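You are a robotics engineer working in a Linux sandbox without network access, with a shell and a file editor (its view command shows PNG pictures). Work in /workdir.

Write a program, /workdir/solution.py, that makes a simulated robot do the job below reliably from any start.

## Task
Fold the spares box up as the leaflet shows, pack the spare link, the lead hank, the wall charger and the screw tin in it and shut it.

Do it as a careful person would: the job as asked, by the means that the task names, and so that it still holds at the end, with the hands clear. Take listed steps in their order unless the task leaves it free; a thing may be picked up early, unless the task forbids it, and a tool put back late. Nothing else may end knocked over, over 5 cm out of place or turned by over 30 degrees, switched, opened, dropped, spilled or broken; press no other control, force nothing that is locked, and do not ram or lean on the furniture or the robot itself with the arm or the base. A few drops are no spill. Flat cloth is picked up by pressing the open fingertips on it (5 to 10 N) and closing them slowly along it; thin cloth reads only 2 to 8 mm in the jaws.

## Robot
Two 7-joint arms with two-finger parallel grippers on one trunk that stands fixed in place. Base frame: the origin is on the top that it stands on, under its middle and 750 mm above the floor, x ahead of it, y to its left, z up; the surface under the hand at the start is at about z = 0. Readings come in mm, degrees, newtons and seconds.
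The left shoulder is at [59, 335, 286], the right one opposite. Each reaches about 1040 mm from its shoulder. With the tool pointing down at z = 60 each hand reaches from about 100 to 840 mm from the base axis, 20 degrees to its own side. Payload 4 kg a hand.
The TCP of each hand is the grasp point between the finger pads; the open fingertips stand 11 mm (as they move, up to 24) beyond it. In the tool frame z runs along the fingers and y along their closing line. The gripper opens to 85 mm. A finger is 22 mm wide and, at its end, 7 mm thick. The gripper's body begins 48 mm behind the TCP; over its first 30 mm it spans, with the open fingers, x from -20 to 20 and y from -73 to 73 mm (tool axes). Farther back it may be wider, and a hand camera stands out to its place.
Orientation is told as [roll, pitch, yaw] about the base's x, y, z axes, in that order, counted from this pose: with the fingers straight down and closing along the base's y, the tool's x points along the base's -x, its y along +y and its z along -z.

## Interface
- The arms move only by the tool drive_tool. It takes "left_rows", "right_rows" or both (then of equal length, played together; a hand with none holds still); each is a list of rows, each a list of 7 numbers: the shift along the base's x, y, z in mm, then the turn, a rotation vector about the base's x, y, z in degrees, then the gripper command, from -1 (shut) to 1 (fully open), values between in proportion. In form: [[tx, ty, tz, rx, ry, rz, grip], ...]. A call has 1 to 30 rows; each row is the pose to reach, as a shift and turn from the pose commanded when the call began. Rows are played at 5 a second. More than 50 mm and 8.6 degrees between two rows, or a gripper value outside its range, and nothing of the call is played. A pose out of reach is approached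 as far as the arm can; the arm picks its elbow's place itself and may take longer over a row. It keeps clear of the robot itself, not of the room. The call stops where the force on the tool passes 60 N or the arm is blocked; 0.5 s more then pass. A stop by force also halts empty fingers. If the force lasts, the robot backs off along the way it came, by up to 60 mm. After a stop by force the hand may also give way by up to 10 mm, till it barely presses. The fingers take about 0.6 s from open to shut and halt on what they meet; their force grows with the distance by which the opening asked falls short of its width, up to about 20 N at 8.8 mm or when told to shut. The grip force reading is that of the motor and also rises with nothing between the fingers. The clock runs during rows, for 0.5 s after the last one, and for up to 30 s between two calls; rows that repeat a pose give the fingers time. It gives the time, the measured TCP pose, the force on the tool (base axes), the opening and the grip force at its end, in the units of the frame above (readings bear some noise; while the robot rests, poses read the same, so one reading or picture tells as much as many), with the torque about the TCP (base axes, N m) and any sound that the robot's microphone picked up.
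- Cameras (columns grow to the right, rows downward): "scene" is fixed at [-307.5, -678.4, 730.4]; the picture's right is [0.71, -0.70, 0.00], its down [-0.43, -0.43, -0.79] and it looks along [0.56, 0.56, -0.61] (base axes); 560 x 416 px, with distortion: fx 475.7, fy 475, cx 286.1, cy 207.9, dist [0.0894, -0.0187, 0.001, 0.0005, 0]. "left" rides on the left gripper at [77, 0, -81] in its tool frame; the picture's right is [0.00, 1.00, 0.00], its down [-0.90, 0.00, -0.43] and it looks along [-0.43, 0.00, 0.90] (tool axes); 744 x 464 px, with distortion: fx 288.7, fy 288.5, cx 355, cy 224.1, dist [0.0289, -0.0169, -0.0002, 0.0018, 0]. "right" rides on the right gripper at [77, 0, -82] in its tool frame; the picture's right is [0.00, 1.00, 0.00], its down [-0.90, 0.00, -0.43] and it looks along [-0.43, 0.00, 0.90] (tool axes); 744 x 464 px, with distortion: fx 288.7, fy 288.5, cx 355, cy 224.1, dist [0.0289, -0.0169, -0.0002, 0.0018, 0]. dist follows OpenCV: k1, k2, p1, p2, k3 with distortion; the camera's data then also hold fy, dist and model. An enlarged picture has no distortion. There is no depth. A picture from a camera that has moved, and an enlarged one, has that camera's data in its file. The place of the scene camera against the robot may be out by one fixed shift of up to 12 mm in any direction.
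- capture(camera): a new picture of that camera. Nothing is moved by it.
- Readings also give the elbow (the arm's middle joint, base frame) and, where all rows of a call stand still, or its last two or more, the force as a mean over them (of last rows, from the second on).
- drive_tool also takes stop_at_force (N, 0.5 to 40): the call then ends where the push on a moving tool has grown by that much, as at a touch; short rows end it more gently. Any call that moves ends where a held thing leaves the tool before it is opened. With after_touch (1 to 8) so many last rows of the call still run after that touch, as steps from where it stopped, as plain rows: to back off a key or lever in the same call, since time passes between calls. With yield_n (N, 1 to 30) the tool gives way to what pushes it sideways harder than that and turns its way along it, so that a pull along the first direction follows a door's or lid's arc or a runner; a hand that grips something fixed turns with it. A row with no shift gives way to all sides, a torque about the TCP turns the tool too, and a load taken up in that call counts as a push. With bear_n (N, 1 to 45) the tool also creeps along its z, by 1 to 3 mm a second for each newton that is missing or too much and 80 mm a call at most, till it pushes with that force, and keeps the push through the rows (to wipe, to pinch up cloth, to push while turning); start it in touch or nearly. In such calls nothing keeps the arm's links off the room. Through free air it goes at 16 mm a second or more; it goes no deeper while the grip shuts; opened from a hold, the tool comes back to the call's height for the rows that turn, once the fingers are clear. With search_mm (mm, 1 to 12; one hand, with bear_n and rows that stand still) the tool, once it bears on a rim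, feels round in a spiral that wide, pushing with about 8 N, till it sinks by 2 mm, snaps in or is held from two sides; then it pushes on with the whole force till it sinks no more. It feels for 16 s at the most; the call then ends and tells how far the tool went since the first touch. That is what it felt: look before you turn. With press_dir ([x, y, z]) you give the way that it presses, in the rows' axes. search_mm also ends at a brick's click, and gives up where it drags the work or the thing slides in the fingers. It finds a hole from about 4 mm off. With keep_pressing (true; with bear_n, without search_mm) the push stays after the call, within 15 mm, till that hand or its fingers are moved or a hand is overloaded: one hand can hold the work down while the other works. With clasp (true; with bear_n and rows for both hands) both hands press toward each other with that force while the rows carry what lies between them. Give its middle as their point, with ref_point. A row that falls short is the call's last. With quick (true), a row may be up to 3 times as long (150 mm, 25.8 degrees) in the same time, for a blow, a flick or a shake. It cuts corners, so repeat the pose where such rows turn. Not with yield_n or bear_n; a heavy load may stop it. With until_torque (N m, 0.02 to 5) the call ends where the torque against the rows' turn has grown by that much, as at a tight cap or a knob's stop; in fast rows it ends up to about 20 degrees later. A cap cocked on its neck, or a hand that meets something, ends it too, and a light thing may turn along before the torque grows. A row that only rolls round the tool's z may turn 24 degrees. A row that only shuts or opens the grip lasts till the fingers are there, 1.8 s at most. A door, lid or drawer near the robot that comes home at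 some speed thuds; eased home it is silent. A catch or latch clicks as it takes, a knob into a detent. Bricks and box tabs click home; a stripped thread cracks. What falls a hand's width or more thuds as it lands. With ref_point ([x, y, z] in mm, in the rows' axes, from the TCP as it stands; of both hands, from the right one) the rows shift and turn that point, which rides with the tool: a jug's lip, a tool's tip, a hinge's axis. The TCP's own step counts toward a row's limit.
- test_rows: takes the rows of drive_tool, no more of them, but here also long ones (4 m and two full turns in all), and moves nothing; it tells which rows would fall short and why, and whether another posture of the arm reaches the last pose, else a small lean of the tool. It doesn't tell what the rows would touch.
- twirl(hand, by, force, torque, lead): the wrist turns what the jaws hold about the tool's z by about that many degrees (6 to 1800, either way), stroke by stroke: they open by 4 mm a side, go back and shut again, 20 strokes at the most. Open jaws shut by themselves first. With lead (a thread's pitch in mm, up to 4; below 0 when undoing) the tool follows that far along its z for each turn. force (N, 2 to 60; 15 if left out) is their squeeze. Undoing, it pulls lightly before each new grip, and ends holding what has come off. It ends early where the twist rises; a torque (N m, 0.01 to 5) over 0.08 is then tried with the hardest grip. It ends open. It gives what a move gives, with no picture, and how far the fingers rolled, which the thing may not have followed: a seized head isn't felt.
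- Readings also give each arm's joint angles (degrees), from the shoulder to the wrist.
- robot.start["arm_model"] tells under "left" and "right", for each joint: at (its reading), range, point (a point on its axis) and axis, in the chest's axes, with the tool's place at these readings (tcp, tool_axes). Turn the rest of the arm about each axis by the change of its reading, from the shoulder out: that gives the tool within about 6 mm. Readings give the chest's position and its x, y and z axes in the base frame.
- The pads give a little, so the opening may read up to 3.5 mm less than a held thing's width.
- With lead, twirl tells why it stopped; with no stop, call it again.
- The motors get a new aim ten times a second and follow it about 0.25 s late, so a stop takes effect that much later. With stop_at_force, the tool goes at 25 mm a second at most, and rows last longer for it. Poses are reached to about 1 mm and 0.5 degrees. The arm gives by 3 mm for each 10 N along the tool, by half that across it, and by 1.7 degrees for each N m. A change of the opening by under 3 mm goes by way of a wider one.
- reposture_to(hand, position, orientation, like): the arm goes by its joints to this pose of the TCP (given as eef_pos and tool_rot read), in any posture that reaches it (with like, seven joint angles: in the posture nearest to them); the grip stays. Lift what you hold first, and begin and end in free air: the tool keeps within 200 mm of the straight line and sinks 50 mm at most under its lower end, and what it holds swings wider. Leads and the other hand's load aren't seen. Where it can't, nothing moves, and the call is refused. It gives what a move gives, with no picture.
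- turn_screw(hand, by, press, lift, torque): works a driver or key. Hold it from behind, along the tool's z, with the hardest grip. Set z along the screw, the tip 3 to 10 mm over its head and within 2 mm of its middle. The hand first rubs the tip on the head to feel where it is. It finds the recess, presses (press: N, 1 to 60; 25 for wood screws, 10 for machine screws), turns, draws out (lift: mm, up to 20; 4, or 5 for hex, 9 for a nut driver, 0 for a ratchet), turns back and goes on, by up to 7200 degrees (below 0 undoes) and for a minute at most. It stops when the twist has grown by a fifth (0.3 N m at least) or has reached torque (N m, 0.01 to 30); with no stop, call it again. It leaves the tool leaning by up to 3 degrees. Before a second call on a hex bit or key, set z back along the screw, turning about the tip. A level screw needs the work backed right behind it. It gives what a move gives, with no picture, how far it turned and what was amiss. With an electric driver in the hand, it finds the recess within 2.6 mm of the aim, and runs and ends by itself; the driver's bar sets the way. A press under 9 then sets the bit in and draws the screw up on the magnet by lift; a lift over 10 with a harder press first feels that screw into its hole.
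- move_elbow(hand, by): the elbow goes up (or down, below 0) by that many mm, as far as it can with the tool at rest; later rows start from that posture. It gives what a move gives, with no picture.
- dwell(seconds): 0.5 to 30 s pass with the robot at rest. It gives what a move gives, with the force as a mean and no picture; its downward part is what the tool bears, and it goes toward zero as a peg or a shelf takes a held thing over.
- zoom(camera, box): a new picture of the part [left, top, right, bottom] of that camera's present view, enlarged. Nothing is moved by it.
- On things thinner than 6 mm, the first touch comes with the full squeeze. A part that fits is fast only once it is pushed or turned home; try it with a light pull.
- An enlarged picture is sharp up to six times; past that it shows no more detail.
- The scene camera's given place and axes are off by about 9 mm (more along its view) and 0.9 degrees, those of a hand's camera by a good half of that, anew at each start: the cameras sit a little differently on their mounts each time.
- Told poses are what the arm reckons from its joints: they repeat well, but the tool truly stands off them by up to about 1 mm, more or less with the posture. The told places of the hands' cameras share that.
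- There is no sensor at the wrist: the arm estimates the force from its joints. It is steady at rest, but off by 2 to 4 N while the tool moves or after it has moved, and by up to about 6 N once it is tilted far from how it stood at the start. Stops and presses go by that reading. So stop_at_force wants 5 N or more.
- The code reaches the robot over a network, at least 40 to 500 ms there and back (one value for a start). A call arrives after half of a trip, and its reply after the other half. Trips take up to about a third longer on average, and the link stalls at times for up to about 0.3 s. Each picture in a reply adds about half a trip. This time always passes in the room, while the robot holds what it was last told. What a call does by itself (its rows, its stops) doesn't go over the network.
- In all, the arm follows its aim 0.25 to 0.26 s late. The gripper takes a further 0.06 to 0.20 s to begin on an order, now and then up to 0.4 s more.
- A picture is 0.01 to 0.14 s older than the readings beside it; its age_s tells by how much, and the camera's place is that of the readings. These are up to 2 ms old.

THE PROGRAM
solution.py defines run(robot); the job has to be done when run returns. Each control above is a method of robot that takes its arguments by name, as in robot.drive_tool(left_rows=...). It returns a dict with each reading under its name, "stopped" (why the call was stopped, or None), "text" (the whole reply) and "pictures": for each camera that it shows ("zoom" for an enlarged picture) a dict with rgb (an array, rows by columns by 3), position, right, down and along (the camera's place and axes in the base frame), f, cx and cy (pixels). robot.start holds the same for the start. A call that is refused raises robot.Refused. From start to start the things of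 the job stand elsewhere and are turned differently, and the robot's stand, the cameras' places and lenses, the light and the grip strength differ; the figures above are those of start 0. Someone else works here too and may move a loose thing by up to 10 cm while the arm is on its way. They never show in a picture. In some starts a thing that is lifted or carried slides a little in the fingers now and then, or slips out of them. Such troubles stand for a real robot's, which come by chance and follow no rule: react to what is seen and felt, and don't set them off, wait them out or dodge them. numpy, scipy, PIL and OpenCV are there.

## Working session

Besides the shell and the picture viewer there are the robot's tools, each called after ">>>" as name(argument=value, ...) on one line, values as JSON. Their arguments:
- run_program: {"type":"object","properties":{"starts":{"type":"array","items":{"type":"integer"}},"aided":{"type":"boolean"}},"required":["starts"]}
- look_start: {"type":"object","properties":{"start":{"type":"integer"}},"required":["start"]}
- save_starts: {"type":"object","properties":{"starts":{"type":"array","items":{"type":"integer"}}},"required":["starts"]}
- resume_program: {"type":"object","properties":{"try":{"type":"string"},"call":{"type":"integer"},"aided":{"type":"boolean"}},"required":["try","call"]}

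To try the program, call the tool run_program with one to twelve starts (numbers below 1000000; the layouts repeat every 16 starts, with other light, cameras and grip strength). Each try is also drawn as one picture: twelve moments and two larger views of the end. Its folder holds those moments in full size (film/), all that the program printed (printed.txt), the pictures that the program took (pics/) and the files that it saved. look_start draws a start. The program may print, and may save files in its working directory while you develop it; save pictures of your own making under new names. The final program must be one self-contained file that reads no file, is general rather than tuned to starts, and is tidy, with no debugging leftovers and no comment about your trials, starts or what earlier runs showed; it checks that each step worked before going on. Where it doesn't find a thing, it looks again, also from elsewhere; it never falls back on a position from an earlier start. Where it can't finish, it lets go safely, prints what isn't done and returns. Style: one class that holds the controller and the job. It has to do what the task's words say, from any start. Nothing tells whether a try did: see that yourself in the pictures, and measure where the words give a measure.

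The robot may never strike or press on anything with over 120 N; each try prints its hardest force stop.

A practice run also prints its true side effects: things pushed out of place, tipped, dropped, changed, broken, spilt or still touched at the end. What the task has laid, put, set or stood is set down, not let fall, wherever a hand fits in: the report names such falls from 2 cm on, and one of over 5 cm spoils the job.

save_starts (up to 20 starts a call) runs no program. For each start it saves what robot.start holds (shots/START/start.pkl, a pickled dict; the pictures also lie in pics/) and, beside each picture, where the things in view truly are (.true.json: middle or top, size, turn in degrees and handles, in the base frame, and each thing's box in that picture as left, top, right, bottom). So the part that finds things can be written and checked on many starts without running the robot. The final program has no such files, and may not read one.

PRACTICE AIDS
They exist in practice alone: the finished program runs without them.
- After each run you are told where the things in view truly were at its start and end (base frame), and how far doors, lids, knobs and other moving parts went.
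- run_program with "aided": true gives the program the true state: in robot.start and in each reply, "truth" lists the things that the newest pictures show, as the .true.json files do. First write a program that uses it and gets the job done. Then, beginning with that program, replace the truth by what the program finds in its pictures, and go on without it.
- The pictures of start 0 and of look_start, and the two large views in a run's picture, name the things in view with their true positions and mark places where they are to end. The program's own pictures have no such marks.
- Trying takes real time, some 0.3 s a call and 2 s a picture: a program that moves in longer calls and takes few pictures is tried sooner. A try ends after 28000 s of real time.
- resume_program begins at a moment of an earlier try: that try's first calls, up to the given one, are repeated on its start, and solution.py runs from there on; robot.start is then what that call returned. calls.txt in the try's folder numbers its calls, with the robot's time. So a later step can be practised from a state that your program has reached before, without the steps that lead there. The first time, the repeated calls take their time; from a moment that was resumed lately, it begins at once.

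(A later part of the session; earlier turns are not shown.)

```bash
cd /workdir; cat src/a_head.py src/b_model.py
```

```text
"""Fold the spares box from its flat blank, pack it and shut it.

Lengths are in mm, angles in degrees. The box frame has its origin under the middle of the
floor, u toward the lid and v to the left of that; a box pose is (x, y, direction of u).
A hand pose is (x, y, z, yaw, lean_x, lean_y, opening), where the lean tells how far the wrist
tilts toward x and y.
"""
import contextlib
import itertools
from collections import namedtuple

import cv2
import numpy as np
from scipy.optimize import least_squares
from scipy.spatial.transform import Rotation

HANDS = SIDES = ('left', 'right')
SIGN = {'left': 1, 'right': -1}
OTHER = {'left': 'right', 'right': 'left'}
TOOL_DOWN = np.diag([-1.0, 1.0, -1.0])
SHOULDER = np.array([60.0, 330.0, 286.0])   # the left one; the right arm mirrors the left in all
UPPER_ARM, FOREARM = 421.0, 314.5
WRIST_BACK = 309.5          # from the TCP to the middle of the wrist
JOINT_LIMITS = np.array([175, 126, 175, 180, 175, 117, 175])
REACH = (248, 715)          # how near to its shoulder and how far from it the wrist can be
YAW_RANGE = (12, 343)       # of the left hand, counted from the way that its arm points
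STIFFNESS = 3.0             # N for each mm that the hand is kept from going down
FINGER = 22                 # its width
TRAVEL_Z = 140
HOME = (210, 190, 330, 0, 12, 0, 0)     # where the left hand waits and looks at the box; the right one mirrors it
PARKS = (HOME, (300, 300, 350, 30, 0, 0, 0), (300, 400, 400, 55, 0, 0, 0))   # farther out of the other's way
LOOKOUTS = (HOME, (190, 170, 330, 0, 26, 0, 0), (230, 130, 310, 180, 0, 0, 0))

# The blank: where its creases lie and how wide its panels are.
CARD = 3.0
END = 66.6                  # floor middle to the front and back creases
SIDE = 96.45                # floor middle to the side creases
EAR = 63.2                  # floor middle to the ear creases
WALL = 38.0
LID = 123.0
WING, WING_WIDTH = 92.0, 28.0
FLAP_WIDTH = 29.6
FRONT_WIDTH = 79.7          # front wall, wall top and inner wall together
RIM = 41.0                  # height of the finished walls

# The things to pack, in their order: size, and pose in the box.
THINGS = {
    'spare link': ((109, 19, 16), (35, -25, 90)),
    'lead hank': ((92, 33, 22), (1.5, 53, 0)),
    'wall charger': ((44, 34, 22), (-13, -52, 90)),
    'screw tin': ((35, 35, 18), (-13, 2, 90)),
}
# How they look from above. The outline: where its parts lie along the thing, their size and corner radius,
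# where spots of another colour lie, and the heights at which it shows toward the camera and away from it.
# The colour: the mix of red, green and blue in which the ground outshines the thing, the slope of a faint
# edge, and the ranges of its blue over red and of its green over the table's. Last, the least score.
Look = namedtuple('Look', 'parts size radius spots heights against faint blue light least')
LOOKS = {
    'spare link': Look((0,), (109, 18), 9, (-45, 45), (1, 16), (2.5, 0, -1.5), 0.04, (0.85, 1, 1.5, 1.8), (0.3, 0.55, 1.2, 1.5), 0.45),
    'lead hank': Look((-21, 21), (38, 27), 13, (0,), (6, 15), (1, 0, 0), 0.04, (0.5, 0.7, 1.3, 1.6), (0, 0.1, 0.55, 0.85), 0.4),
    'wall charger': Look((0,), (44, 34), 4, (), (2, 21), (1, 0, -0.7), 0.03, (1.3, 1.7, 8, 9), (0.2, 0.4, 1.6, 2), 0.62),
    'screw tin': Look((0,), (35, 35), 17.5, (), (18, 18), (0, 0, -1), 0.02, (0.8, 0.95, 1.25, 1.45), (0.8, 1.1, 8, 9), 0.72),
}
TABLE = ((150, 0), (380, 620))      # the part of the table's plane that is mapped: middle and half size
WORK_AREA = ((180, 0), (330, 430))  # and the part in which things are sought
TABLE_COLOUR = np.array([1.146, 1.0, 0.803])
CARRY_Z = 48                # the underside of a carried thing just clears the walls

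# A piece of two-handed work, in the box frame: ways to do it (each a cost and a list of strokes),
# poses in which the other hand may hold the box down, and the crease angles that it should leave.
# Some works add: balls that the moving card sweeps through (None if the holder may touch the card),
# poses in which the holder then presses the tabs home, more strokes for each hand that both make
# together, or how many of the last strokes are made after the holder has let go.
Work = namedtuple('Work', 'ways holds outcome swept presses together alone', defaults=((), None, {}, 0))


class Trouble(Exception):
    """A step could not be done as meant."""


class Slipped(Trouble):
    """What the hand carried has left it."""


def sin(a):
    return np.sin(np.radians(a))


def cos(a):
    return np.cos(np.radians(a))


def wrap(a, period=360):
    return (a + period / 2) % period - period / 2


def turn(vector):
    """Matrix of a rotation vector, or matrices of many."""
    return Rotation.from_rotvec(np.radians(vector)).as_matrix()


def spin(points, a):
    """Plane points turned about the origin."""
    return np.asarray(points, float) @ np.array([[cos(a), sin(a)], [-sin(a), cos(a)]])


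def to_base(points, frame):
    """Points (plane or spatial) of a frame (x, y, angle) in the base frame."""
    points = np.array(points, float)
    points[..., :2] = spin(points[..., :2], frame[2]) + frame[:2]
    return points


def from_base(points, frame):
    return spin(np.asarray(points, float)[..., :2] - frame[:2], -frame[2])


def tool_axes(poses):
    poses = np.asarray(poses, float)
    zero = np.zeros(poses.shape[:-1])
    lean = turn(np.stack([-poses[..., 5], poses[..., 4], zero], -1))
    return lean @ turn(np.stack([zero, zero, poses[..., 3]], -1)) @ TOOL_DOWN


def yaw_and_lean(axes):
    up = -axes[:, 2]
    lean = np.degrees(np.arccos(np.clip(up[2], -1, 1))) * up[:2] / max(np.linalg.norm(up[:2]), 1e-9)
    level = turn([lean[1], -lean[0], 0]) @ axes @ TOOL_DOWN
    return np.array([np.degrees(np.arctan2(level[1, 0], level[0, 0])), *lean])


def tip_length(opening):
    """How far the fingertips stand beyond the TCP."""
    return np.sqrt(57.5 ** 2 - (opening / 2 - 5.6) ** 2) - 33.1


def tip_pose(tip, yaw, lean=(0, 0), opening=0, pad=(0, 0)):
    """The pose with the middle of the fingertips at tip, or the pad that lies toward pad."""
    pose = np.array([0, 0, 0, yaw, *lean, opening], float)
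    axes = tool_axes(pose)
    offset = np.sign(axes[:2, 1] @ pad) * opening / 2
    pose[:3] = np.asarray(tip) - axes @ [0, offset, tip_length(opening)]
    return pose


def holds_at(spots, yaws=range(0, 360, 45), leans=(0, -8, 8, -16, 16)):
    """Poses with the shut fingertips on any of the spots."""
    return np.array([tip_pose(spot, yaw, lean) for spot in spots for yaw in yaws
                     for lean in itertools.product(leans, (0, -8, 8, -16, 16))])


def placed(hand, poses, frame):
    """Poses of a frame in the base frame, their yaw wound into the hand's range."""
    poses = to_base(poses, frame)
    poses[..., 4:6] = spin(poses[..., 4:6], frame[2])
    middle = SIGN[hand] * (np.mean(YAW_RANGE) - 55)
    poses[..., 3] = middle + wrap(poses[..., 3] + frame[2] - middle)
    return poses


def changed(pose, **values):
    pose = np.array(pose, float)
    for name, value in values.items():
        pose[('x', 'y', 'z', 'yaw', 'lean_x', 'lean_y', 'opening').index(name)] = value
    return pose


def in_steps(start, poses, step=35.0):
    """Rows along the poses, none too long or too sharply turned."""
    rows = []
    for pose in np.asarray(poses, float):
        change = pose - start
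        count = int(max(np.linalg.norm(change[:3]) / step, np.linalg.norm(change[3:6]) / 7.5) - 1e-6) + 1
        rows += [np.append(start[:6] + change[:6] * k / count, pose[6]) for k in range(1, count + 1)]
        start = pose
    return np.array(rows)


def hand_balls(poses, axes=None):
    """Balls (x, y, z, radius) that enclose the hand, its camera and the wrist at each pose."""
    poses = np.atleast_2d(np.asarray(poses, float))
    axes = tool_axes(poses) if axes is None else axes
    opening = poses[:, 6]
    share, tip = opening / 85, tip_length(opening)
    balls = [(0, 0, -105, 40), (0, 0, -145, 46), (0, 0, -190, 47), (0, 0, -235, 47), (0, 0, -280, 48),
             (0, 0, -320, 52), (-40, 0, -85, 22), (-40, 0, -108, 22), (80, 0, -93, 24), (52, 0, -108, 12)]
    for side in (1, -1):
        balls += [(0, side * (opening / 2 + 4), tip - 11, 11), (0, side * (opening / 2 + 4), tip - 30, 12),
                  (0, side * 15, -65, 25), (55, side * 25, -160, 28),
                  (0, side * (20 + 42 * share), -22 - 18 * share, 15),
                  (0, side * (36 + 26 * share), -42 - 19 * share, 15),
                  (0, side * (52 + 10 * share), -62 - 20 * share, 15)]
    balls = np.stack([np.stack(np.broadcast_arrays(*ball, opening)[:4], -1) for ball in balls], 1)
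    balls[..., :3] = poses[:, None, :3] + np.einsum('nij,nkj->nki', axes, balls[..., :3])
    return balls


def gaps(balls, others):
    """For each set of balls, its least distance from any of the others."""
    others = others.reshape(-1, 4)
    flat = balls.reshape(-1, 4)
    square = (flat[:, :3] ** 2).sum(1)[:, None] + (others[:, :3] ** 2).sum(1) - 2 * flat[:, :3] @ others[:, :3].T
    apart = (np.sqrt(np.maximum(square, 0)) - others[:, 3]).min(1) - flat[:, 3]
    return apart.reshape(balls.shape[:-1]).min(-1)


def wrists(poses):
    return poses[..., :3] - WRIST_BACK * tool_axes(poses)[..., 2]


def arm_line(hand, poses):
    """From the shoulder to the wrist, for the right arm mirrored."""
    return wrists(poses) * [1, SIGN[hand], 1] - SHOULDER


def posture(hand, pose):
    """Joint angles for a pose that keep the elbow up, a little outward, and no joint near its end."""
    line = arm_line(hand, pose)
    span = np.linalg.norm(line)
    bend = np.degrees(np.arccos(np.clip((span ** 2 - UPPER_ARM ** 2 - FOREARM ** 2) / (2 * UPPER_ARM * FOREARM), -1, 1)))
    slope = np.degrees(np.arccos(line[2] / span) - np.arctan2(FOREARM * sin(bend), UPPER_ARM + FOREARM * cos(bend)))
    heading = np.degrees(np.arctan2(line[1], line[0]))
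    tool = tool_axes(pose * [1, 1, 1, SIGN[hand], 1, SIGN[hand], 1]) @ turn([0, 0, 180])
    options = []
    for swivel in np.array([4, 10, 16, 22, 30, 40]) * np.clip(slope / 25 - 0.3, 0, 1):
        upper = turn(-swivel * line / span) @ turn([0, 0, heading]) @ turn([0, slope, 0])
        shoulder = Rotation.from_matrix(upper).as_euler('ZYZ', degrees=True) * [-1, 1, 1] if swivel else (-heading, slope, 0)
        wrist = Rotation.from_matrix((upper @ turn([0, bend, 0])).T @ tool).as_euler('ZYZ', degrees=True)
        for wrist in (wrist, wrap(wrist * [1, -1, 1] + [180, 0, 180])):
            joints = np.array([*shoulder, bend, *wrist])
            margin = min((JOINT_LIMITS - np.abs(joints)).min(), 30)
            options.append((margin - 0.5 * abs(swivel - 16) - 0.15 * abs(joints[4]), joints))
    return max(options, key=lambda option: option[0])[1]


def swing_balls(hand, start, goal, joints):
    """Balls that enclose hand and forearm while the joints go from one pose's angles to another's."""
    joints = np.linspace(*joints, 24)
    mirror = np.array([1, SIGN[hand], 1])
    upper = Rotation.from_euler('ZYZ', joints[:, :3] * [-1, 1, 1], degrees=True)
    fore = upper * Rotation.from_euler('Y', joints[:, 3:4], degrees=True)
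    axes = (fore * Rotation.from_euler('ZYZ', joints[:, 4:] + [0, 0, 180], degrees=True)).as_matrix() * np.outer(mirror, mirror)
    elbow = (SHOULDER + upper.apply([0, 0, UPPER_ARM])) * mirror
    wrist = elbow + fore.apply([0, 0, FOREARM]) * mirror
    poses = np.linspace(start, goal, len(joints))
    tcp = wrist + WRIST_BACK * axes[:, :, 2]
    error = np.linspace(start[:3] - tcp[0], goal[:3] - tcp[-1], len(joints))     # the links are a little offset
    poses[:, :3] = tcp + error
    forearm = np.linspace(elbow, wrist + error, 7, axis=1)
    return np.concatenate([hand_balls(poses, axes), np.insert(forearm, 3, 46, axis=2)], axis=1)


def from_pole(hand, pose):
    """How far the upper arm and the forearm stay from the stand's pole."""
    heading, slope = posture(hand, pose)[:2]
    shoulder = SHOULDER * [1, SIGN[hand], 1]
    elbow = shoulder + UPPER_ARM * np.array([sin(slope) * cos(heading), -SIGN[hand] * sin(slope) * sin(heading), cos(slope)])
    return from_stand(np.vstack([np.linspace(shoulder, elbow, 12)[6:], np.linspace(elbow, wrists(pose), 12)])).min() - 46


def from_stand(points):
    """How far points lie from the robot's stand: its foot, bracket and leaning pole, and the arms' bases."""
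    x, y, z = np.moveaxis(points[..., :3], -1, 0)
    return np.min([np.hypot(np.maximum(np.hypot(x, y) - 40, 0), np.maximum(z - 90, 0)),
                   np.linalg.norm(np.maximum([np.abs(x + 10) - 78, np.abs(y) - 18, np.abs(z - 96) - 6], 0), axis=0),
                   np.hypot(x + np.maximum(z - 105, 0) / 6, y) - 20,
                   np.hypot(np.hypot(x - SHOULDER[0], np.abs(y) - SHOULDER[1]), np.maximum(z - 300, 0)) - 52], axis=0)


def outside(points, frame, size):
    """How far plane points lie outside a rectangle about a frame's origin (below 0 inside)."""
    over = np.abs(from_base(points, frame)) - np.asarray(size[:2]) / 2
    return np.linalg.norm(np.maximum(over, 0), axis=-1) + np.minimum(over.max(-1), 0)


def along_outline(corners, step):
    """Points along a closed outline."""
    corners = np.asarray(corners, float)
    return np.vstack([np.linspace(a, b, int(np.linalg.norm(b - a) / step) + 1, endpoint=False)
                      for a, b in zip(corners, np.roll(corners, -1, 0))])


def mirrored(half):
    return [*half, *[(u, -v) for u, v in half[::-1]]]


def thing_balls(name, pose, bottom=0):
    length, width, height = THINGS[name][0]
    along = np.linspace(-1, 1, 2 + length // 25) * (length - width) / 2
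    return np.array([(*to_base([u, 0], pose), bottom + height / 2, width / 2 + 2) for u in along])


# Each crease: the crease that carries it, a point on it and the way from it to its panel, and
# that panel's outline; all as on the flat blank. The floor is carried by nothing.
FLOOR = mirrored([(-END, 97), (END, 97)])
CREASES = {
    'front wall': (None, (-END, 0), (-1, 0), mirrored([(-105.5, 97.3), (-END, 97.3)])),
    'wall top': ('front wall', (-104.5, 0), (-1, 0), mirrored([(-111.1, 93.8), (-104.5, 93.8)])),
    'inner wall': ('wall top', (-111.1, 0), (-1, 0), mirrored([(-147.2, 91.3), (-111.1, 93.8)])),
    'back wall': (None, (END, 0), (1, 0), mirrored([(END, 97.3), (105.5, 97.3)])),
    'lid': ('back wall', (104.5, 0), (1, 0), mirrored([(104.5, 92.7), (227.8, 92.7)])),
    'lid flap': ('lid', (227.5, 0), (1, 0), mirrored([(227.5, 87), (257, 75.8)])),
}
for _name, _side in (('left', 1), ('right', -1)):
    for _part, _parent, _point, _out, _outline in (
            ('side', None, (0, SIDE), (0, 1), [(-EAR, SIDE), (-EAR, 134.7), (EAR, 134.7), (EAR, SIDE)]),
            ('front ear', _name + ' side', (-EAR, 0), (-1, 0), [(-EAR, 99), (-112.6, 99), (-112.6, 122.5), (-93, 132.8), (-EAR, 132.8)]),
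            ('back ear', _name + ' side', (EAR, 0), (1, 0), [(EAR, 99), (109, 99), (109, 122.5), (89.3, 132.8), (EAR, 132.8)]),
            ('lid wing', 'lid', (0, WING), (0, 1), [(109.7, WING), (113, 101), (125.5, 113.3), (143.5, 122), (209.7, 122), (220.3, WING)])):
        CREASES[f'{_name} {_part}'] = (_parent, *[np.multiply(p, (1, _side)) for p in (_point, _out, _outline)])
OUTLINES = [np.array(outline, float) for outline in (FLOOR, *[crease[3] for crease in CREASES.values()])]

# The angles of the finished tray's creases, and of those that shut it.
TRAY = {name: 89.5 for name in CREASES if 'lid' not in name and name != 'back wall'}
SHUT = {'back wall': 90, 'lid': 90, 'left lid wing': 86, 'right lid wing': 86}

# Creases that are sought together, and the angles at which they are tried.
BENDS = [(('front wall', 'wall top', 'inner wall'),
          [(a, *roll) for a in range(0, 101, 5) for roll in ((0, 0), (5, 40), (5, 80), (85, 0), (45, 85), (85, 92))]),
         (('back wall', 'lid'), list(itertools.product(range(0, 94, 3), range(0, 91, 9)))),
         *[([name], [[a] for a in range(-60 * ('ear' in name), 171, 5)])
           for name in CREASES if name.split()[-1] in ('side', 'ear', 'wing', 'flap')]]

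LEAFLET = (193.0, 420.0, 268.0)     # it stands like a tent: width, length of its ridge, height


def ear_name(side, end):
    return f"{'left' if side > 0 else 'right'} {'back' if end > 0 else 'front'} ear"


def from_leaflet(points, leaflet):
    """How far points lie from the standing leaflet."""
    width, length, height = LEAFLET
    across, along = np.moveaxis(np.abs(from_base(points, leaflet)), -1, 0)
    slope = ((across - width / 2) * height + points[..., 2] * width / 2) / np.hypot(height, width / 2)
    over = np.stack([np.maximum(slope, points[..., 2] - height), along - length / 2], -1)
    return np.linalg.norm(np.maximum(over, 0), axis=-1) + np.minimum(over.max(-1), 0)


def panel_frames(angles, box=(0, 0, 0)):
    """Axes and origin that take each panel from the flat blank to where these crease angles put it."""
    frames = {None: (turn([0, 0, box[2]]), np.array([*box[:2], 0.0]))}
    bends = turn([np.multiply((out[1], -out[0], 0), angles[name]) for name, (_, _, out, _) in CREASES.items()])
    for bend, (name, (parent, point, _, _)) in zip(bends, CREASES.items()):
        axes, origin = frames[parent]
        point = np.array([*point, CARD / 2])
        frames[name] = axes @ bend, origin + axes @ (point - bend @ point)
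    return [np.array(part) for part in zip(*frames.values())]


def panels(angles):
    """The panels' outlines in the box frame."""
    return [np.insert(outline, 2, CARD / 2, axis=1) @ axes.T + origin for outline, axes, origin in zip(OUTLINES, *panel_frames(angles))]


def carried_by(crease):
    """The numbers of the panels that move when a crease is bent."""
    return [1 + list(CREASES).index(crease), *[k for name in CREASES if CREASES[name][0] == crease for k in carried_by(name)]]


def card_surfaces():
    """For each panel the planes round it (normal, offset, 1 unless it is a cut edge), and marks
    along the rims of its faces (panel, point, direction)."""
    planes, marks = [], []
    for k, (name, outline) in enumerate(zip([None, *CREASES], OUTLINES)):
        creases = [CREASES[other][1:3] for other in CREASES if name in (other, CREASES[other][0])]
        sides = [(0, 0, -1, 0, 1), (0, 0, 1, CARD, 1)]
        for a, b in zip(outline, np.roll(outline, -1, 0)):
            length = np.linalg.norm(b - a)
            normal = spin(b - a, 90) / length
            normal *= np.sign(normal @ (a - outline.mean(0)))
            sides.append((*normal, 0, normal @ a, any(np.abs(([a, b] - np.array(point)) @ out).max() < 1.5 for point, out in creases)))
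            marks += [(k, *point, z, *(b - a) / length, 0) for z in (0, CARD) for point in np.linspace(a, b, 2 * int(length / 6) + 1)[1::2]]
        planes.append((sides * 2)[:8])
    return np.array(planes, float), np.array(marks)


PLANES, MARKS = card_surfaces()
```

```bash
cd /workdir; cat src/c_ctl.py
```

```text
class BoxJob:
    """The controller of both arms and the job that it does."""

    def __init__(self, robot):
        self.robot = robot
        self.state = robot.start
        self.aim = {}                   # the pose last commanded to each hand
        for hand in HANDS:
            self.aim[hand] = np.array([0, 0, 0, 0, 0, 0, min(self.state[hand + '_gripper_width'], 85.0)])
            self.aim[hand] = self.measured(hand)
        self.heard = ''
        self.box = None                 # pose of the box
        self.angles = dict.fromkeys(CREASES, 0.0)
        self.things = {}                # pose of each thing that lies on the table
        self.leaflet = None
        self.wall_x = self.edge_x = np.inf
        self.loose = set()              # creases that have been bent and are not locked
        self.hoped = {}                 # the angles that the work since the last look should have left
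        self.seen = None                # the state at the last look
        self.tints = {}
        self.mounts = self.home_errors = dict.fromkeys(HANDS, np.zeros(6))     # the cameras' errors
        self.packed = []
        self.load = None                # the hand that carries something
        self.shunned = []               # grips that have not worked
        self.height = TRAVEL_Z          # at which the hands pass over the box
        self.berth = 4                  # kept from the stand; it grows when the robot holds a move back

    # ------------------------------------------------------------------ moving the arms

    def measured(self, hand):
        yaw, *lean = yaw_and_lean(Rotation.from_euler('xyz', self.state[hand + '_tool_rot'], degrees=True).as_matrix() @ TOOL_DOWN)
        last = self.aim[hand]
        return np.array([*self.state[hand + '_eef_pos'], last[3] + wrap(yaw - last[3]), *lean, last[6]])

    def rows(self, hand, poses):
        start = self.aim[hand]
        turns = Rotation.from_matrix(tool_axes(poses) @ tool_axes(start).T).as_rotvec(degrees=True)
        return np.column_stack([poses[:, :3] - start[:3], turns, poses[:, 6] / 42.5 - 1]).tolist()

    def go(self, hand, poses, step=35.0, **options):
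        """Lead a hand along the poses. True if a touch that was asked for has ended the move."""
        return self.drive({hand: in_steps(self.aim[hand], poses, step)}, **options)

    def drive(self, paths, carrying=False, **options):
        """Lead one hand along its rows, or both along equally many."""
        moving, count = list(paths), max(map(len, paths.values()))
        paths = {hand: paths.get(hand, np.tile(self.aim[hand], (count, 1))) for hand in HANDS}
        while len(paths['left']):
            try:
                self.state = self.robot.drive_tool(**{hand + '_rows': self.rows(hand, paths[hand][:20]) for hand in moving}, **options)
            except self.robot.Refused as refusal:
                raise Trouble(f'the robot has refused a move ({refusal})') from refusal
            text, stopped = self.state['text'], self.state['stopped']
            self.heard += ' '.join(line for line in text.splitlines() if line.startswith('heard'))
            if not stopped and 'short by' not in text:
                self.aim = {hand: path[:20][-1] for hand, path in paths.items()}
                paths = {hand: path[20:] for hand, path in paths.items()}
                continue
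            moving = HANDS if stopped else moving
            self.aim.update({hand: self.measured(hand) for hand in moving})
            if not stopped:
                self.berth += 3 * ("robot's body" in text)
                raise Trouble('an arm cannot reach its pose')
            if 'held thing left' not in stopped:
                if 'stop_at_force' in options:
                    return True
                raise Trouble(stopped)
            if carrying:
                raise Slipped('the hand has lost what it held')
            row = int(stopped.split('row ')[1].split()[0]) - 1      # only the card has slid off a pad: go on
            for hand, path in paths.items():
                self.aim[hand][6] = path[row, 6]
                paths[hand] = np.vstack([np.linspace(self.aim[hand], path[row], 4)[1:-1], path[row:]])
        return False

    def free_room(self, balls):
        """For each set of balls, its least distance from the robot's stand, the wall or the leaflet."""
        room = np.minimum(from_stand(balls) - self.berth, self.wall_x - balls[..., 0])
        if self.leaflet is not None:
            room = np.minimum(room, from_leaflet(balls, self.leaflet))
        return (room - balls[..., 3]).min(-1)

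    def room(self, hand, poses, balls=None):
        """For each pose, the least room round the hand or before the end of the arm's range."""
        poses = np.atleast_2d(poses)
        line = arm_line(hand, poses)
        yaw = SIGN[hand] * poses[:, 3] - np.degrees(np.arctan2(line[:, 1], line[:, 0]))
        span = np.linalg.norm(line, axis=1)
        more_yaw = np.interp(span, (300, 380), (28, 0))     # a folded arm gains it by swinging its elbow
        return np.min([self.free_room(hand_balls(poses) if balls is None else balls),
                       span - REACH[0], REACH[1] - span, yaw - YAW_RANGE[0], YAW_RANGE[1] + more_yaw - yaw], axis=0)

    def arm_balls(self, hand):
        """Balls that enclose a whole arm as it stands."""
        joints = [SHOULDER * [1, SIGN[hand], 1], np.array(self.state[hand + '_elbow']), wrists(self.aim[hand])]
        links = np.vstack([np.linspace(a, b, 9) for a, b in zip(joints, joints[1:])])
        return np.vstack([hand_balls(self.aim[hand])[0], np.column_stack([links, np.full(len(links), 50)])])

    def card_balls(self, above):
        """Balls along the edges of the card, as far as it stands above a height, in the box frame."""
        points = np.vstack([along_outline(panel, 12) for panel in panels(self.angles)])
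        points = np.vstack([points[points[:, 2] > above], [0, 0, -1000]])
        return np.column_stack([points, np.full(len(points), 6)])

    def box_balls(self, above):
        return to_base(self.card_balls(above), self.box)

    def clearance(self, hand, poses, others):
        """The least room along a route, some more balls counted."""
        path = in_steps(poses[0], poses, 25)
        balls = hand_balls(path)
        return min(self.room(hand, path, balls).min(), gaps(balls, np.vstack(others)).min())

    @staticmethod
    def home(hand, place=HOME):
        return np.array(place, float) * [1, SIGN[hand], 1, SIGN[hand], 1, SIGN[hand], 1]

    def routes(self, hand, start, goal):
        """Routes by the joints between two poses in free air, those with room first."""
        others = np.vstack([self.arm_balls(OTHER[hand]), *([] if self.box is None else [self.box_balls(5)])])

        def least_room(balls):
            return min(self.free_room(balls).min(), gaps(balls, others).min())

        enough = min(least_room(hand_balls([start, goal])), 16) - 3
        stops = [None, *itertools.product((250, 170, 330), SIGN[hand] * np.array([110, 200, 20, -80]))]
        tight = []
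        for stop, rise, sink in itertools.product(stops, (0, 240, 340), (0, 240, 340)):
            up, over = changed(start, z=max(rise, start[2])), changed(goal, z=max(sink, goal[2]))
            poses = [start, up, *([changed(pose, x=stop[0], y=stop[1]) for pose in (up, over)] if stop else []), over, goal]
            poses = [start] + [pose for last, pose in zip(poses, poses[1:]) if np.abs(pose - last)[:6].max() > 1]
            joints = [self.state[hand + '_joint angles']] + [posture(hand, pose) for pose in poses[1:]]
            room = min((least_room(swing_balls(hand, *poses[k:k + 2], joints[k:k + 2])) for k in range(len(poses) - 1)), default=enough)
            if room >= enough:
                yield poses[1:]
            elif room > min(enough, 0) - 5:
                tight.append((room, poses[1:]))
        yield from (poses for _, poses in sorted(tight, key=lambda route: -route[0]))

    def travel(self, hand, goal):
        """Go straight up, across by the joints, so that the elbow keeps its place, and straight down."""
        if np.abs(self.aim[hand] - goal).max() < 2:
            return
        if self.aim[hand][2] < self.height - 1:
            up = changed(self.aim[hand], z=self.height)
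            self.go(hand, [up, changed(up, opening=goal[6])], 45)
        over = changed(goal, z=max(goal[2], self.height))
        for _ in range(4):
            for route in itertools.islice(self.routes(hand, self.aim[hand], over), 6):
                if not route or self.swing(hand, route[0]):
                    break
            else:
                raise Trouble(f'the {hand} hand has no free way')
            if all(self.swing(hand, pose) for pose in route[1:]):
                return np.abs(self.aim[hand] - goal).max() > 0.1 and self.go(hand, [over, goal], 45)
        raise Trouble(f'the {hand} hand has no free way')

    def swing(self, hand, pose):
        """Go to a pose by the joints. False if the robot will not."""
        orientation = Rotation.from_matrix(tool_axes(pose) @ TOOL_DOWN).as_euler('xyz', degrees=True)
        try:
            self.state = self.robot.reposture_to(hand=hand, position=pose[:3].tolist(), orientation=orientation.tolist(),
                                                 like=posture(hand, pose).tolist())
        except self.robot.Refused:
            return False
        self.aim[hand] = changed(pose, opening=self.aim[hand][6])
        if self.state['stopped']:
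            self.aim = {each: self.measured(each) for each in HANDS}
            raise Trouble(self.state['stopped'])
        return True

    def go_home(self, *hands):
        """Take the hands to their waiting places; one that is hemmed in by the other goes second."""
        first, *others = hands or sorted(HANDS, key=lambda hand: self.aim[hand][2])
        try:
            self.travel(first, self.home(first))
        except Trouble:
            self.travel(OTHER[first], self.home(OTHER[first], PARKS[-1]))
            others = first, OTHER[first]
        for hand in others:
            self.travel(hand, self.home(hand))

    def make_way(self, hand, path):
        """Take the other hand out of the way of this one's path."""
        balls = hand_balls([*path, *[changed(pose, z=self.height) for pose in path]])
        places = [self.home(OTHER[hand], place) for place in PARKS]
        self.travel(OTHER[hand], max(places, key=lambda place: min(gaps(hand_balls(place), balls).min(), 40)))

    # ------------------------------------------------------------------ working on the box

    def footprint(self):
        """Points round the card as it now stands, in the box frame."""
        corners = np.vstack([panel[:, :2] for panel in panels(self.angles)])
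        return along_outline(cv2.convexHull(corners.astype(np.float32))[:, 0], 12)

    def box_room(self, footprint, box):
        points = to_base(footprint, box)
        room = self.wall_x - points[:, 0].max()
        if self.leaflet is not None:
            room = min(room, outside(points, self.leaflet, LEAFLET).min())
        return room

    def choices(self, work):
        """Each way to do the work with all its poses, and the holds that stay out of its way."""
        holds = work.holds
        if work.swept is not None:
            card = self.card_balls(holds[:, 2].min() - 17)
            holds = holds[gaps(hand_balls(holds), np.vstack([card, *work.swept])) > -1]
        hold_balls = hand_balls(holds)
        choices = []
        for cost, strokes in work.ways:
            poses = np.vstack(strokes)
            poses = np.vstack([poses, *[changed(poses[k], z=max(z, poses[k, 2])) for k in (0, -1) for z in (90, 170)]])
            poses = poses[np.unique(np.round(poses / 9), axis=0, return_index=True)[1]]
            apart = gaps(hold_balls, hand_balls(poses))
            push = strokes[0][-1][:2] - strokes[0][0][:2]
            lever = np.abs((holds[:, :2] - strokes[0][0][:2]) @ spin(push, 90)) / (np.linalg.norm(push) + 0.1)
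            costs = cost + 0.4 * np.hypot(holds[:, 4], holds[:, 5]) + 0.15 * lever
            keep = apart > 5
            presses = work.presses
            if presses is not None:
                presses = presses[gaps(hand_balls(presses), hand_balls(strokes[-1])) > 5]
            if keep.any() and (presses is None or len(presses)):
                choices.append((costs[keep], strokes, poses, holds[keep], hold_balls[keep], apart[keep], presses))
        return choices

    def cast(self, choices, box, margin):
        """The best (hand, strokes, hold, press) with the box at this pose, or None."""
        best, top = None, -np.inf
        for costs, strokes, poses, holds, hold_balls, apart, presses in choices:
            for hand in HANDS:
                path = placed(hand, poses, box)
                room, press = self.room(hand, path).min(), None
                if presses is not None and room >= margin:
                    pressing = placed(OTHER[hand], presses, box)
                    rooms = np.minimum(self.room(OTHER[hand], pressing), SIGN[hand] * (path[0, 1] - pressing[:, 1]) - 60)
                    pick = np.argmax(np.minimum(rooms, 14) - 0.3 * np.abs(presses[:, 5]) - 3 * np.abs(sin(presses[:, 3])) - 0.01 * np.abs(pressing[:, 3]))
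                    room, press = min(room, rooms[pick]), presses[pick]
                if room < margin:
                    continue
                held = placed(OTHER[hand], holds, box)
                own_side = (SIGN[hand] * wrists(path)[:, 1]).min() - SIGN[hand] * wrists(held)[:, 1] - 40
                rooms = np.min([self.room(OTHER[hand], held, to_base(hold_balls, box)), apart + 3, own_side], axis=0)
                scores = np.minimum(np.minimum(rooms, room), 14) - costs + 0.15 * min(SIGN[hand] * path[0, 1], 0)
                scores -= 0.01 * (np.abs(held[:, 3]) + abs(path[0, 3]))
                scores[rooms < margin] = -np.inf
                if scores.max() > top:
                    best, top = (hand, strokes, holds[scores.argmax()], press), scores.max()
        return best

    def stage_for(self, cast, wanted):
        """The box pose nearest to the wanted one at which the work can be done."""
        footprint = self.footprint()
        shifts = np.array(list(itertools.product(range(-100, 101, 10), range(-80, 91, 10), (0, -8, 8))), float)
        for shift in shifts[np.argsort(np.linalg.norm(shifts * [1, 1, 3], axis=1), kind='stable')]:
            box = wanted + shift
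            if self.box_room(footprint, box) >= 8 and cast(box, 6):
                return box
        raise Trouble('there is no room to work on the box')

    def set_up(self, work, wanted):
        """Bring the box to where the work can be done and clear the table round it."""
        choices = self.choices(work)

        def cast_at(box, margin):
            rooms = [self.room(hand, placed(hand, np.vstack(strokes), box)).min() for hand, strokes in work.together.items()]
            return min(rooms, default=margin) >= margin and self.cast(choices, box, margin)

        for _ in range(4):
            cast = abs(wrap(self.box[2] - wanted[2])) < 90 and cast_at(self.box, 1)
            if not cast:
                self.move_box(self.stage_for(cast_at, wanted))
            elif not self.clear_table([self.box], hand_balls(placed(cast[0], np.vstack(cast[1]), self.box))):
                return cast
            self.see()
        raise Trouble('the box does not come to rest where it can be worked on')

    def perform(self, work, wanted):
        """One hand holds the box down while the other makes the strokes."""
        hand, strokes, hold, press = self.set_up(work, wanted)
        holder = OTHER[hand]
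        hold = placed(holder, hold, self.box)
        self.travel(holder, changed(hold, z=hold[2] + 100))
        self.check_box(holder)
        self.press(holder, hold, 34)
        self.travel(hand, placed(hand, strokes[0][0], self.box))
        box, anchor = self.box, self.measured(holder)[:2]
        self.expect(work.outcome)
        held = len(strokes) - work.alone
        for stroke in strokes[:held]:
            self.go(hand, placed(hand, stroke, self.box))
            self.box = box + np.append(self.measured(holder)[:2] - anchor, 0)     # it slides with the holder
        if work.alone:
            self.let_go(holder)
        for stroke in strokes[held:]:
            self.go(hand, placed(hand, stroke, self.box))
        if press is not None:
            self.press_tabs(hand, press)
        if work.together:
            self.join_in(holder, work.together)
        self.go_home(hand, holder)

    def expect(self, angles):
        self.loose |= set(angles)
        self.hoped.update(angles)

    def let_go(self, holder):
        """Take the hand that bears on the front wall off it, and away from the lid."""
        hold = self.aim[holder]
        top = self.measured(holder)[2]
        self.go(holder, [*[changed(hold, z=z) for z in np.linspace(hold[2], top + 2, 4)[1:]],
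                         changed(hold, x=hold[0] - 8, z=top + 5), changed(hold, x=hold[0] - 8, z=top + 25)])

    def press(self, hand, pose, force):
        """Come down on what lies under the fingertips at this pose and bear on it."""
        self.go(hand, [changed(pose, z=pose[2] + dz) for dz in (20, 10, 3, -2, -7)])
        self.bear(hand, force)

    def bear(self, hand, force):
        """Make a hand that presses down press with this force."""
        missing = force - self.state[hand + '_wrist_force'][2]
        self.go(hand, [changed(self.aim[hand], z=self.aim[hand][2] - np.clip(missing / STIFFNESS, -3, 9))])

    def move_box(self, goal, sides=SIDES):
        """Pinch a raised side, which squares it, and slide the box; to turn it round, lift it over the things."""
        swing = wrap(goal[2] - self.box[2])
        raised = [SIGN[name] for name in sides if self.angles[name + ' side'] > 55]
        if not raised:
            return self.drag_box(goal)
        lift = 36 if abs(swing) > 90 else 0
        height = 27 if self.packed else 12
        best, top = None, -np.inf
        for swing in ([swing, swing - 360 * np.sign(swing)] if lift else [swing]):
            boxes = self.box_path(goal, swing)
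            for hand, side, u, yaw, lean in itertools.product(HANDS, raised, (35, 0, -30), (0, 180), (0, 10, -10)):
                grip = tip_pose([u, side * SIDE, height], yaw, (lean, 0))
                path = np.array([placed(hand, grip, box) for box in boxes])
                path[:, 3] = path[0, 3] + boxes[:, 2] - boxes[0, 2]
                from_lid = gaps(hand_balls([changed(grip, z=z, opening=36) for z in range(50, 200, 25)]), self.card_balls(66)).min()
                room = min(self.room(hand, [changed(pose, opening=36) for pose in path]).min(), from_lid + 4)
                score = min(room, 20) - 0.4 * abs(lean) - 0.05 * abs(u - 35)
                if room > 0 and score > top:
                    best, top = (hand, grip, side, boxes, path), score
        if best is None:
            raise Trouble('no hand can move the box')
        hand, grip, side, boxes, path = best
        if self.clear_table(boxes[-1:] if lift else boxes):
            return
        crease = 'left side' if side > 0 else 'right side'
        lean_out = 12 * cos(self.angles[crease])

        def astride(pose, box, opening):
            shift = spin([0, side * (opening / 12 + lean_out / 2)], box[2])
            return changed(pose, x=pose[0] + shift[0], y=pose[1] + shift[1], opening=opening)

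        self.make_way(hand, path)
        self.travel(hand, changed(astride(path[0], boxes[0], 36), z=path[0, 2] + 100))
        self.check_box(hand)
        if crease in self.loose:
            self.expect({crease: 84})
        self.go(hand, [astride(path[0], boxes[0], 36)])
        self.go(hand, [astride(path[0], boxes[0], 18), path[0], path[0], path[0]])
        width = self.state[hand + '_gripper_width']
        if not 0.5 < width < 7:
            self.go(hand, [changed(path[0], opening=36)])
            self.go_home(hand)
            raise Trouble('the hand has missed the side of the box')
        path[:, 2] += lift
        end = changed(path[-1], z=path[-1, 2] - lift)
        self.go(hand, [*path, end], 15, carrying=True)
        self.box = np.array(goal, float)
        self.go(hand, [astride(end, goal, 18), astride(end, goal, 36), astride(end, goal, 36)])
        self.go_home(hand)

    def box_path(self, goal, swing):
        """Box poses on the way to the goal. A long swing is made first, away from the post."""
        end = self.box[2] + swing
        keys = [self.box, *([(*self.box[:2], end)] if abs(swing) > 90 else []), (*goal[:2], end)]
        return np.vstack([np.linspace(a, b, int(np.abs(np.subtract(b, a)).max() / 6) + 2) for a, b in zip(keys, keys[1:])])

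    def drag_box(self, goal):
        """Press both fingertips on the flat blank and slide it."""
        goal = np.array([*goal[:2], self.box[2] + np.clip(wrap(goal[2] - self.box[2]), -10, 10)])
        boxes = self.box_path(goal, goal[2] - self.box[2])
        if self.clear_table(boxes):
            return
        options = [(hand, np.array([placed(hand, tip_pose([u, 0, CARD - 4], yaw, opening=60), box) for box in boxes]))
                   for hand in HANDS for u in (45, 0) for yaw in (0, 180)]
        hand, path = max(options, key=lambda option: min(self.room(*option).min(), 20))
        self.make_way(hand, path)
        self.travel(hand, changed(path[0], z=path[0, 2] + 100))
        self.check_box(hand)
        self.go(hand, [*[changed(path[0], z=path[0, 2] + dz) for dz in (20, 10, 4)], *path])
        self.box = goal
        self.go_home(hand)
```

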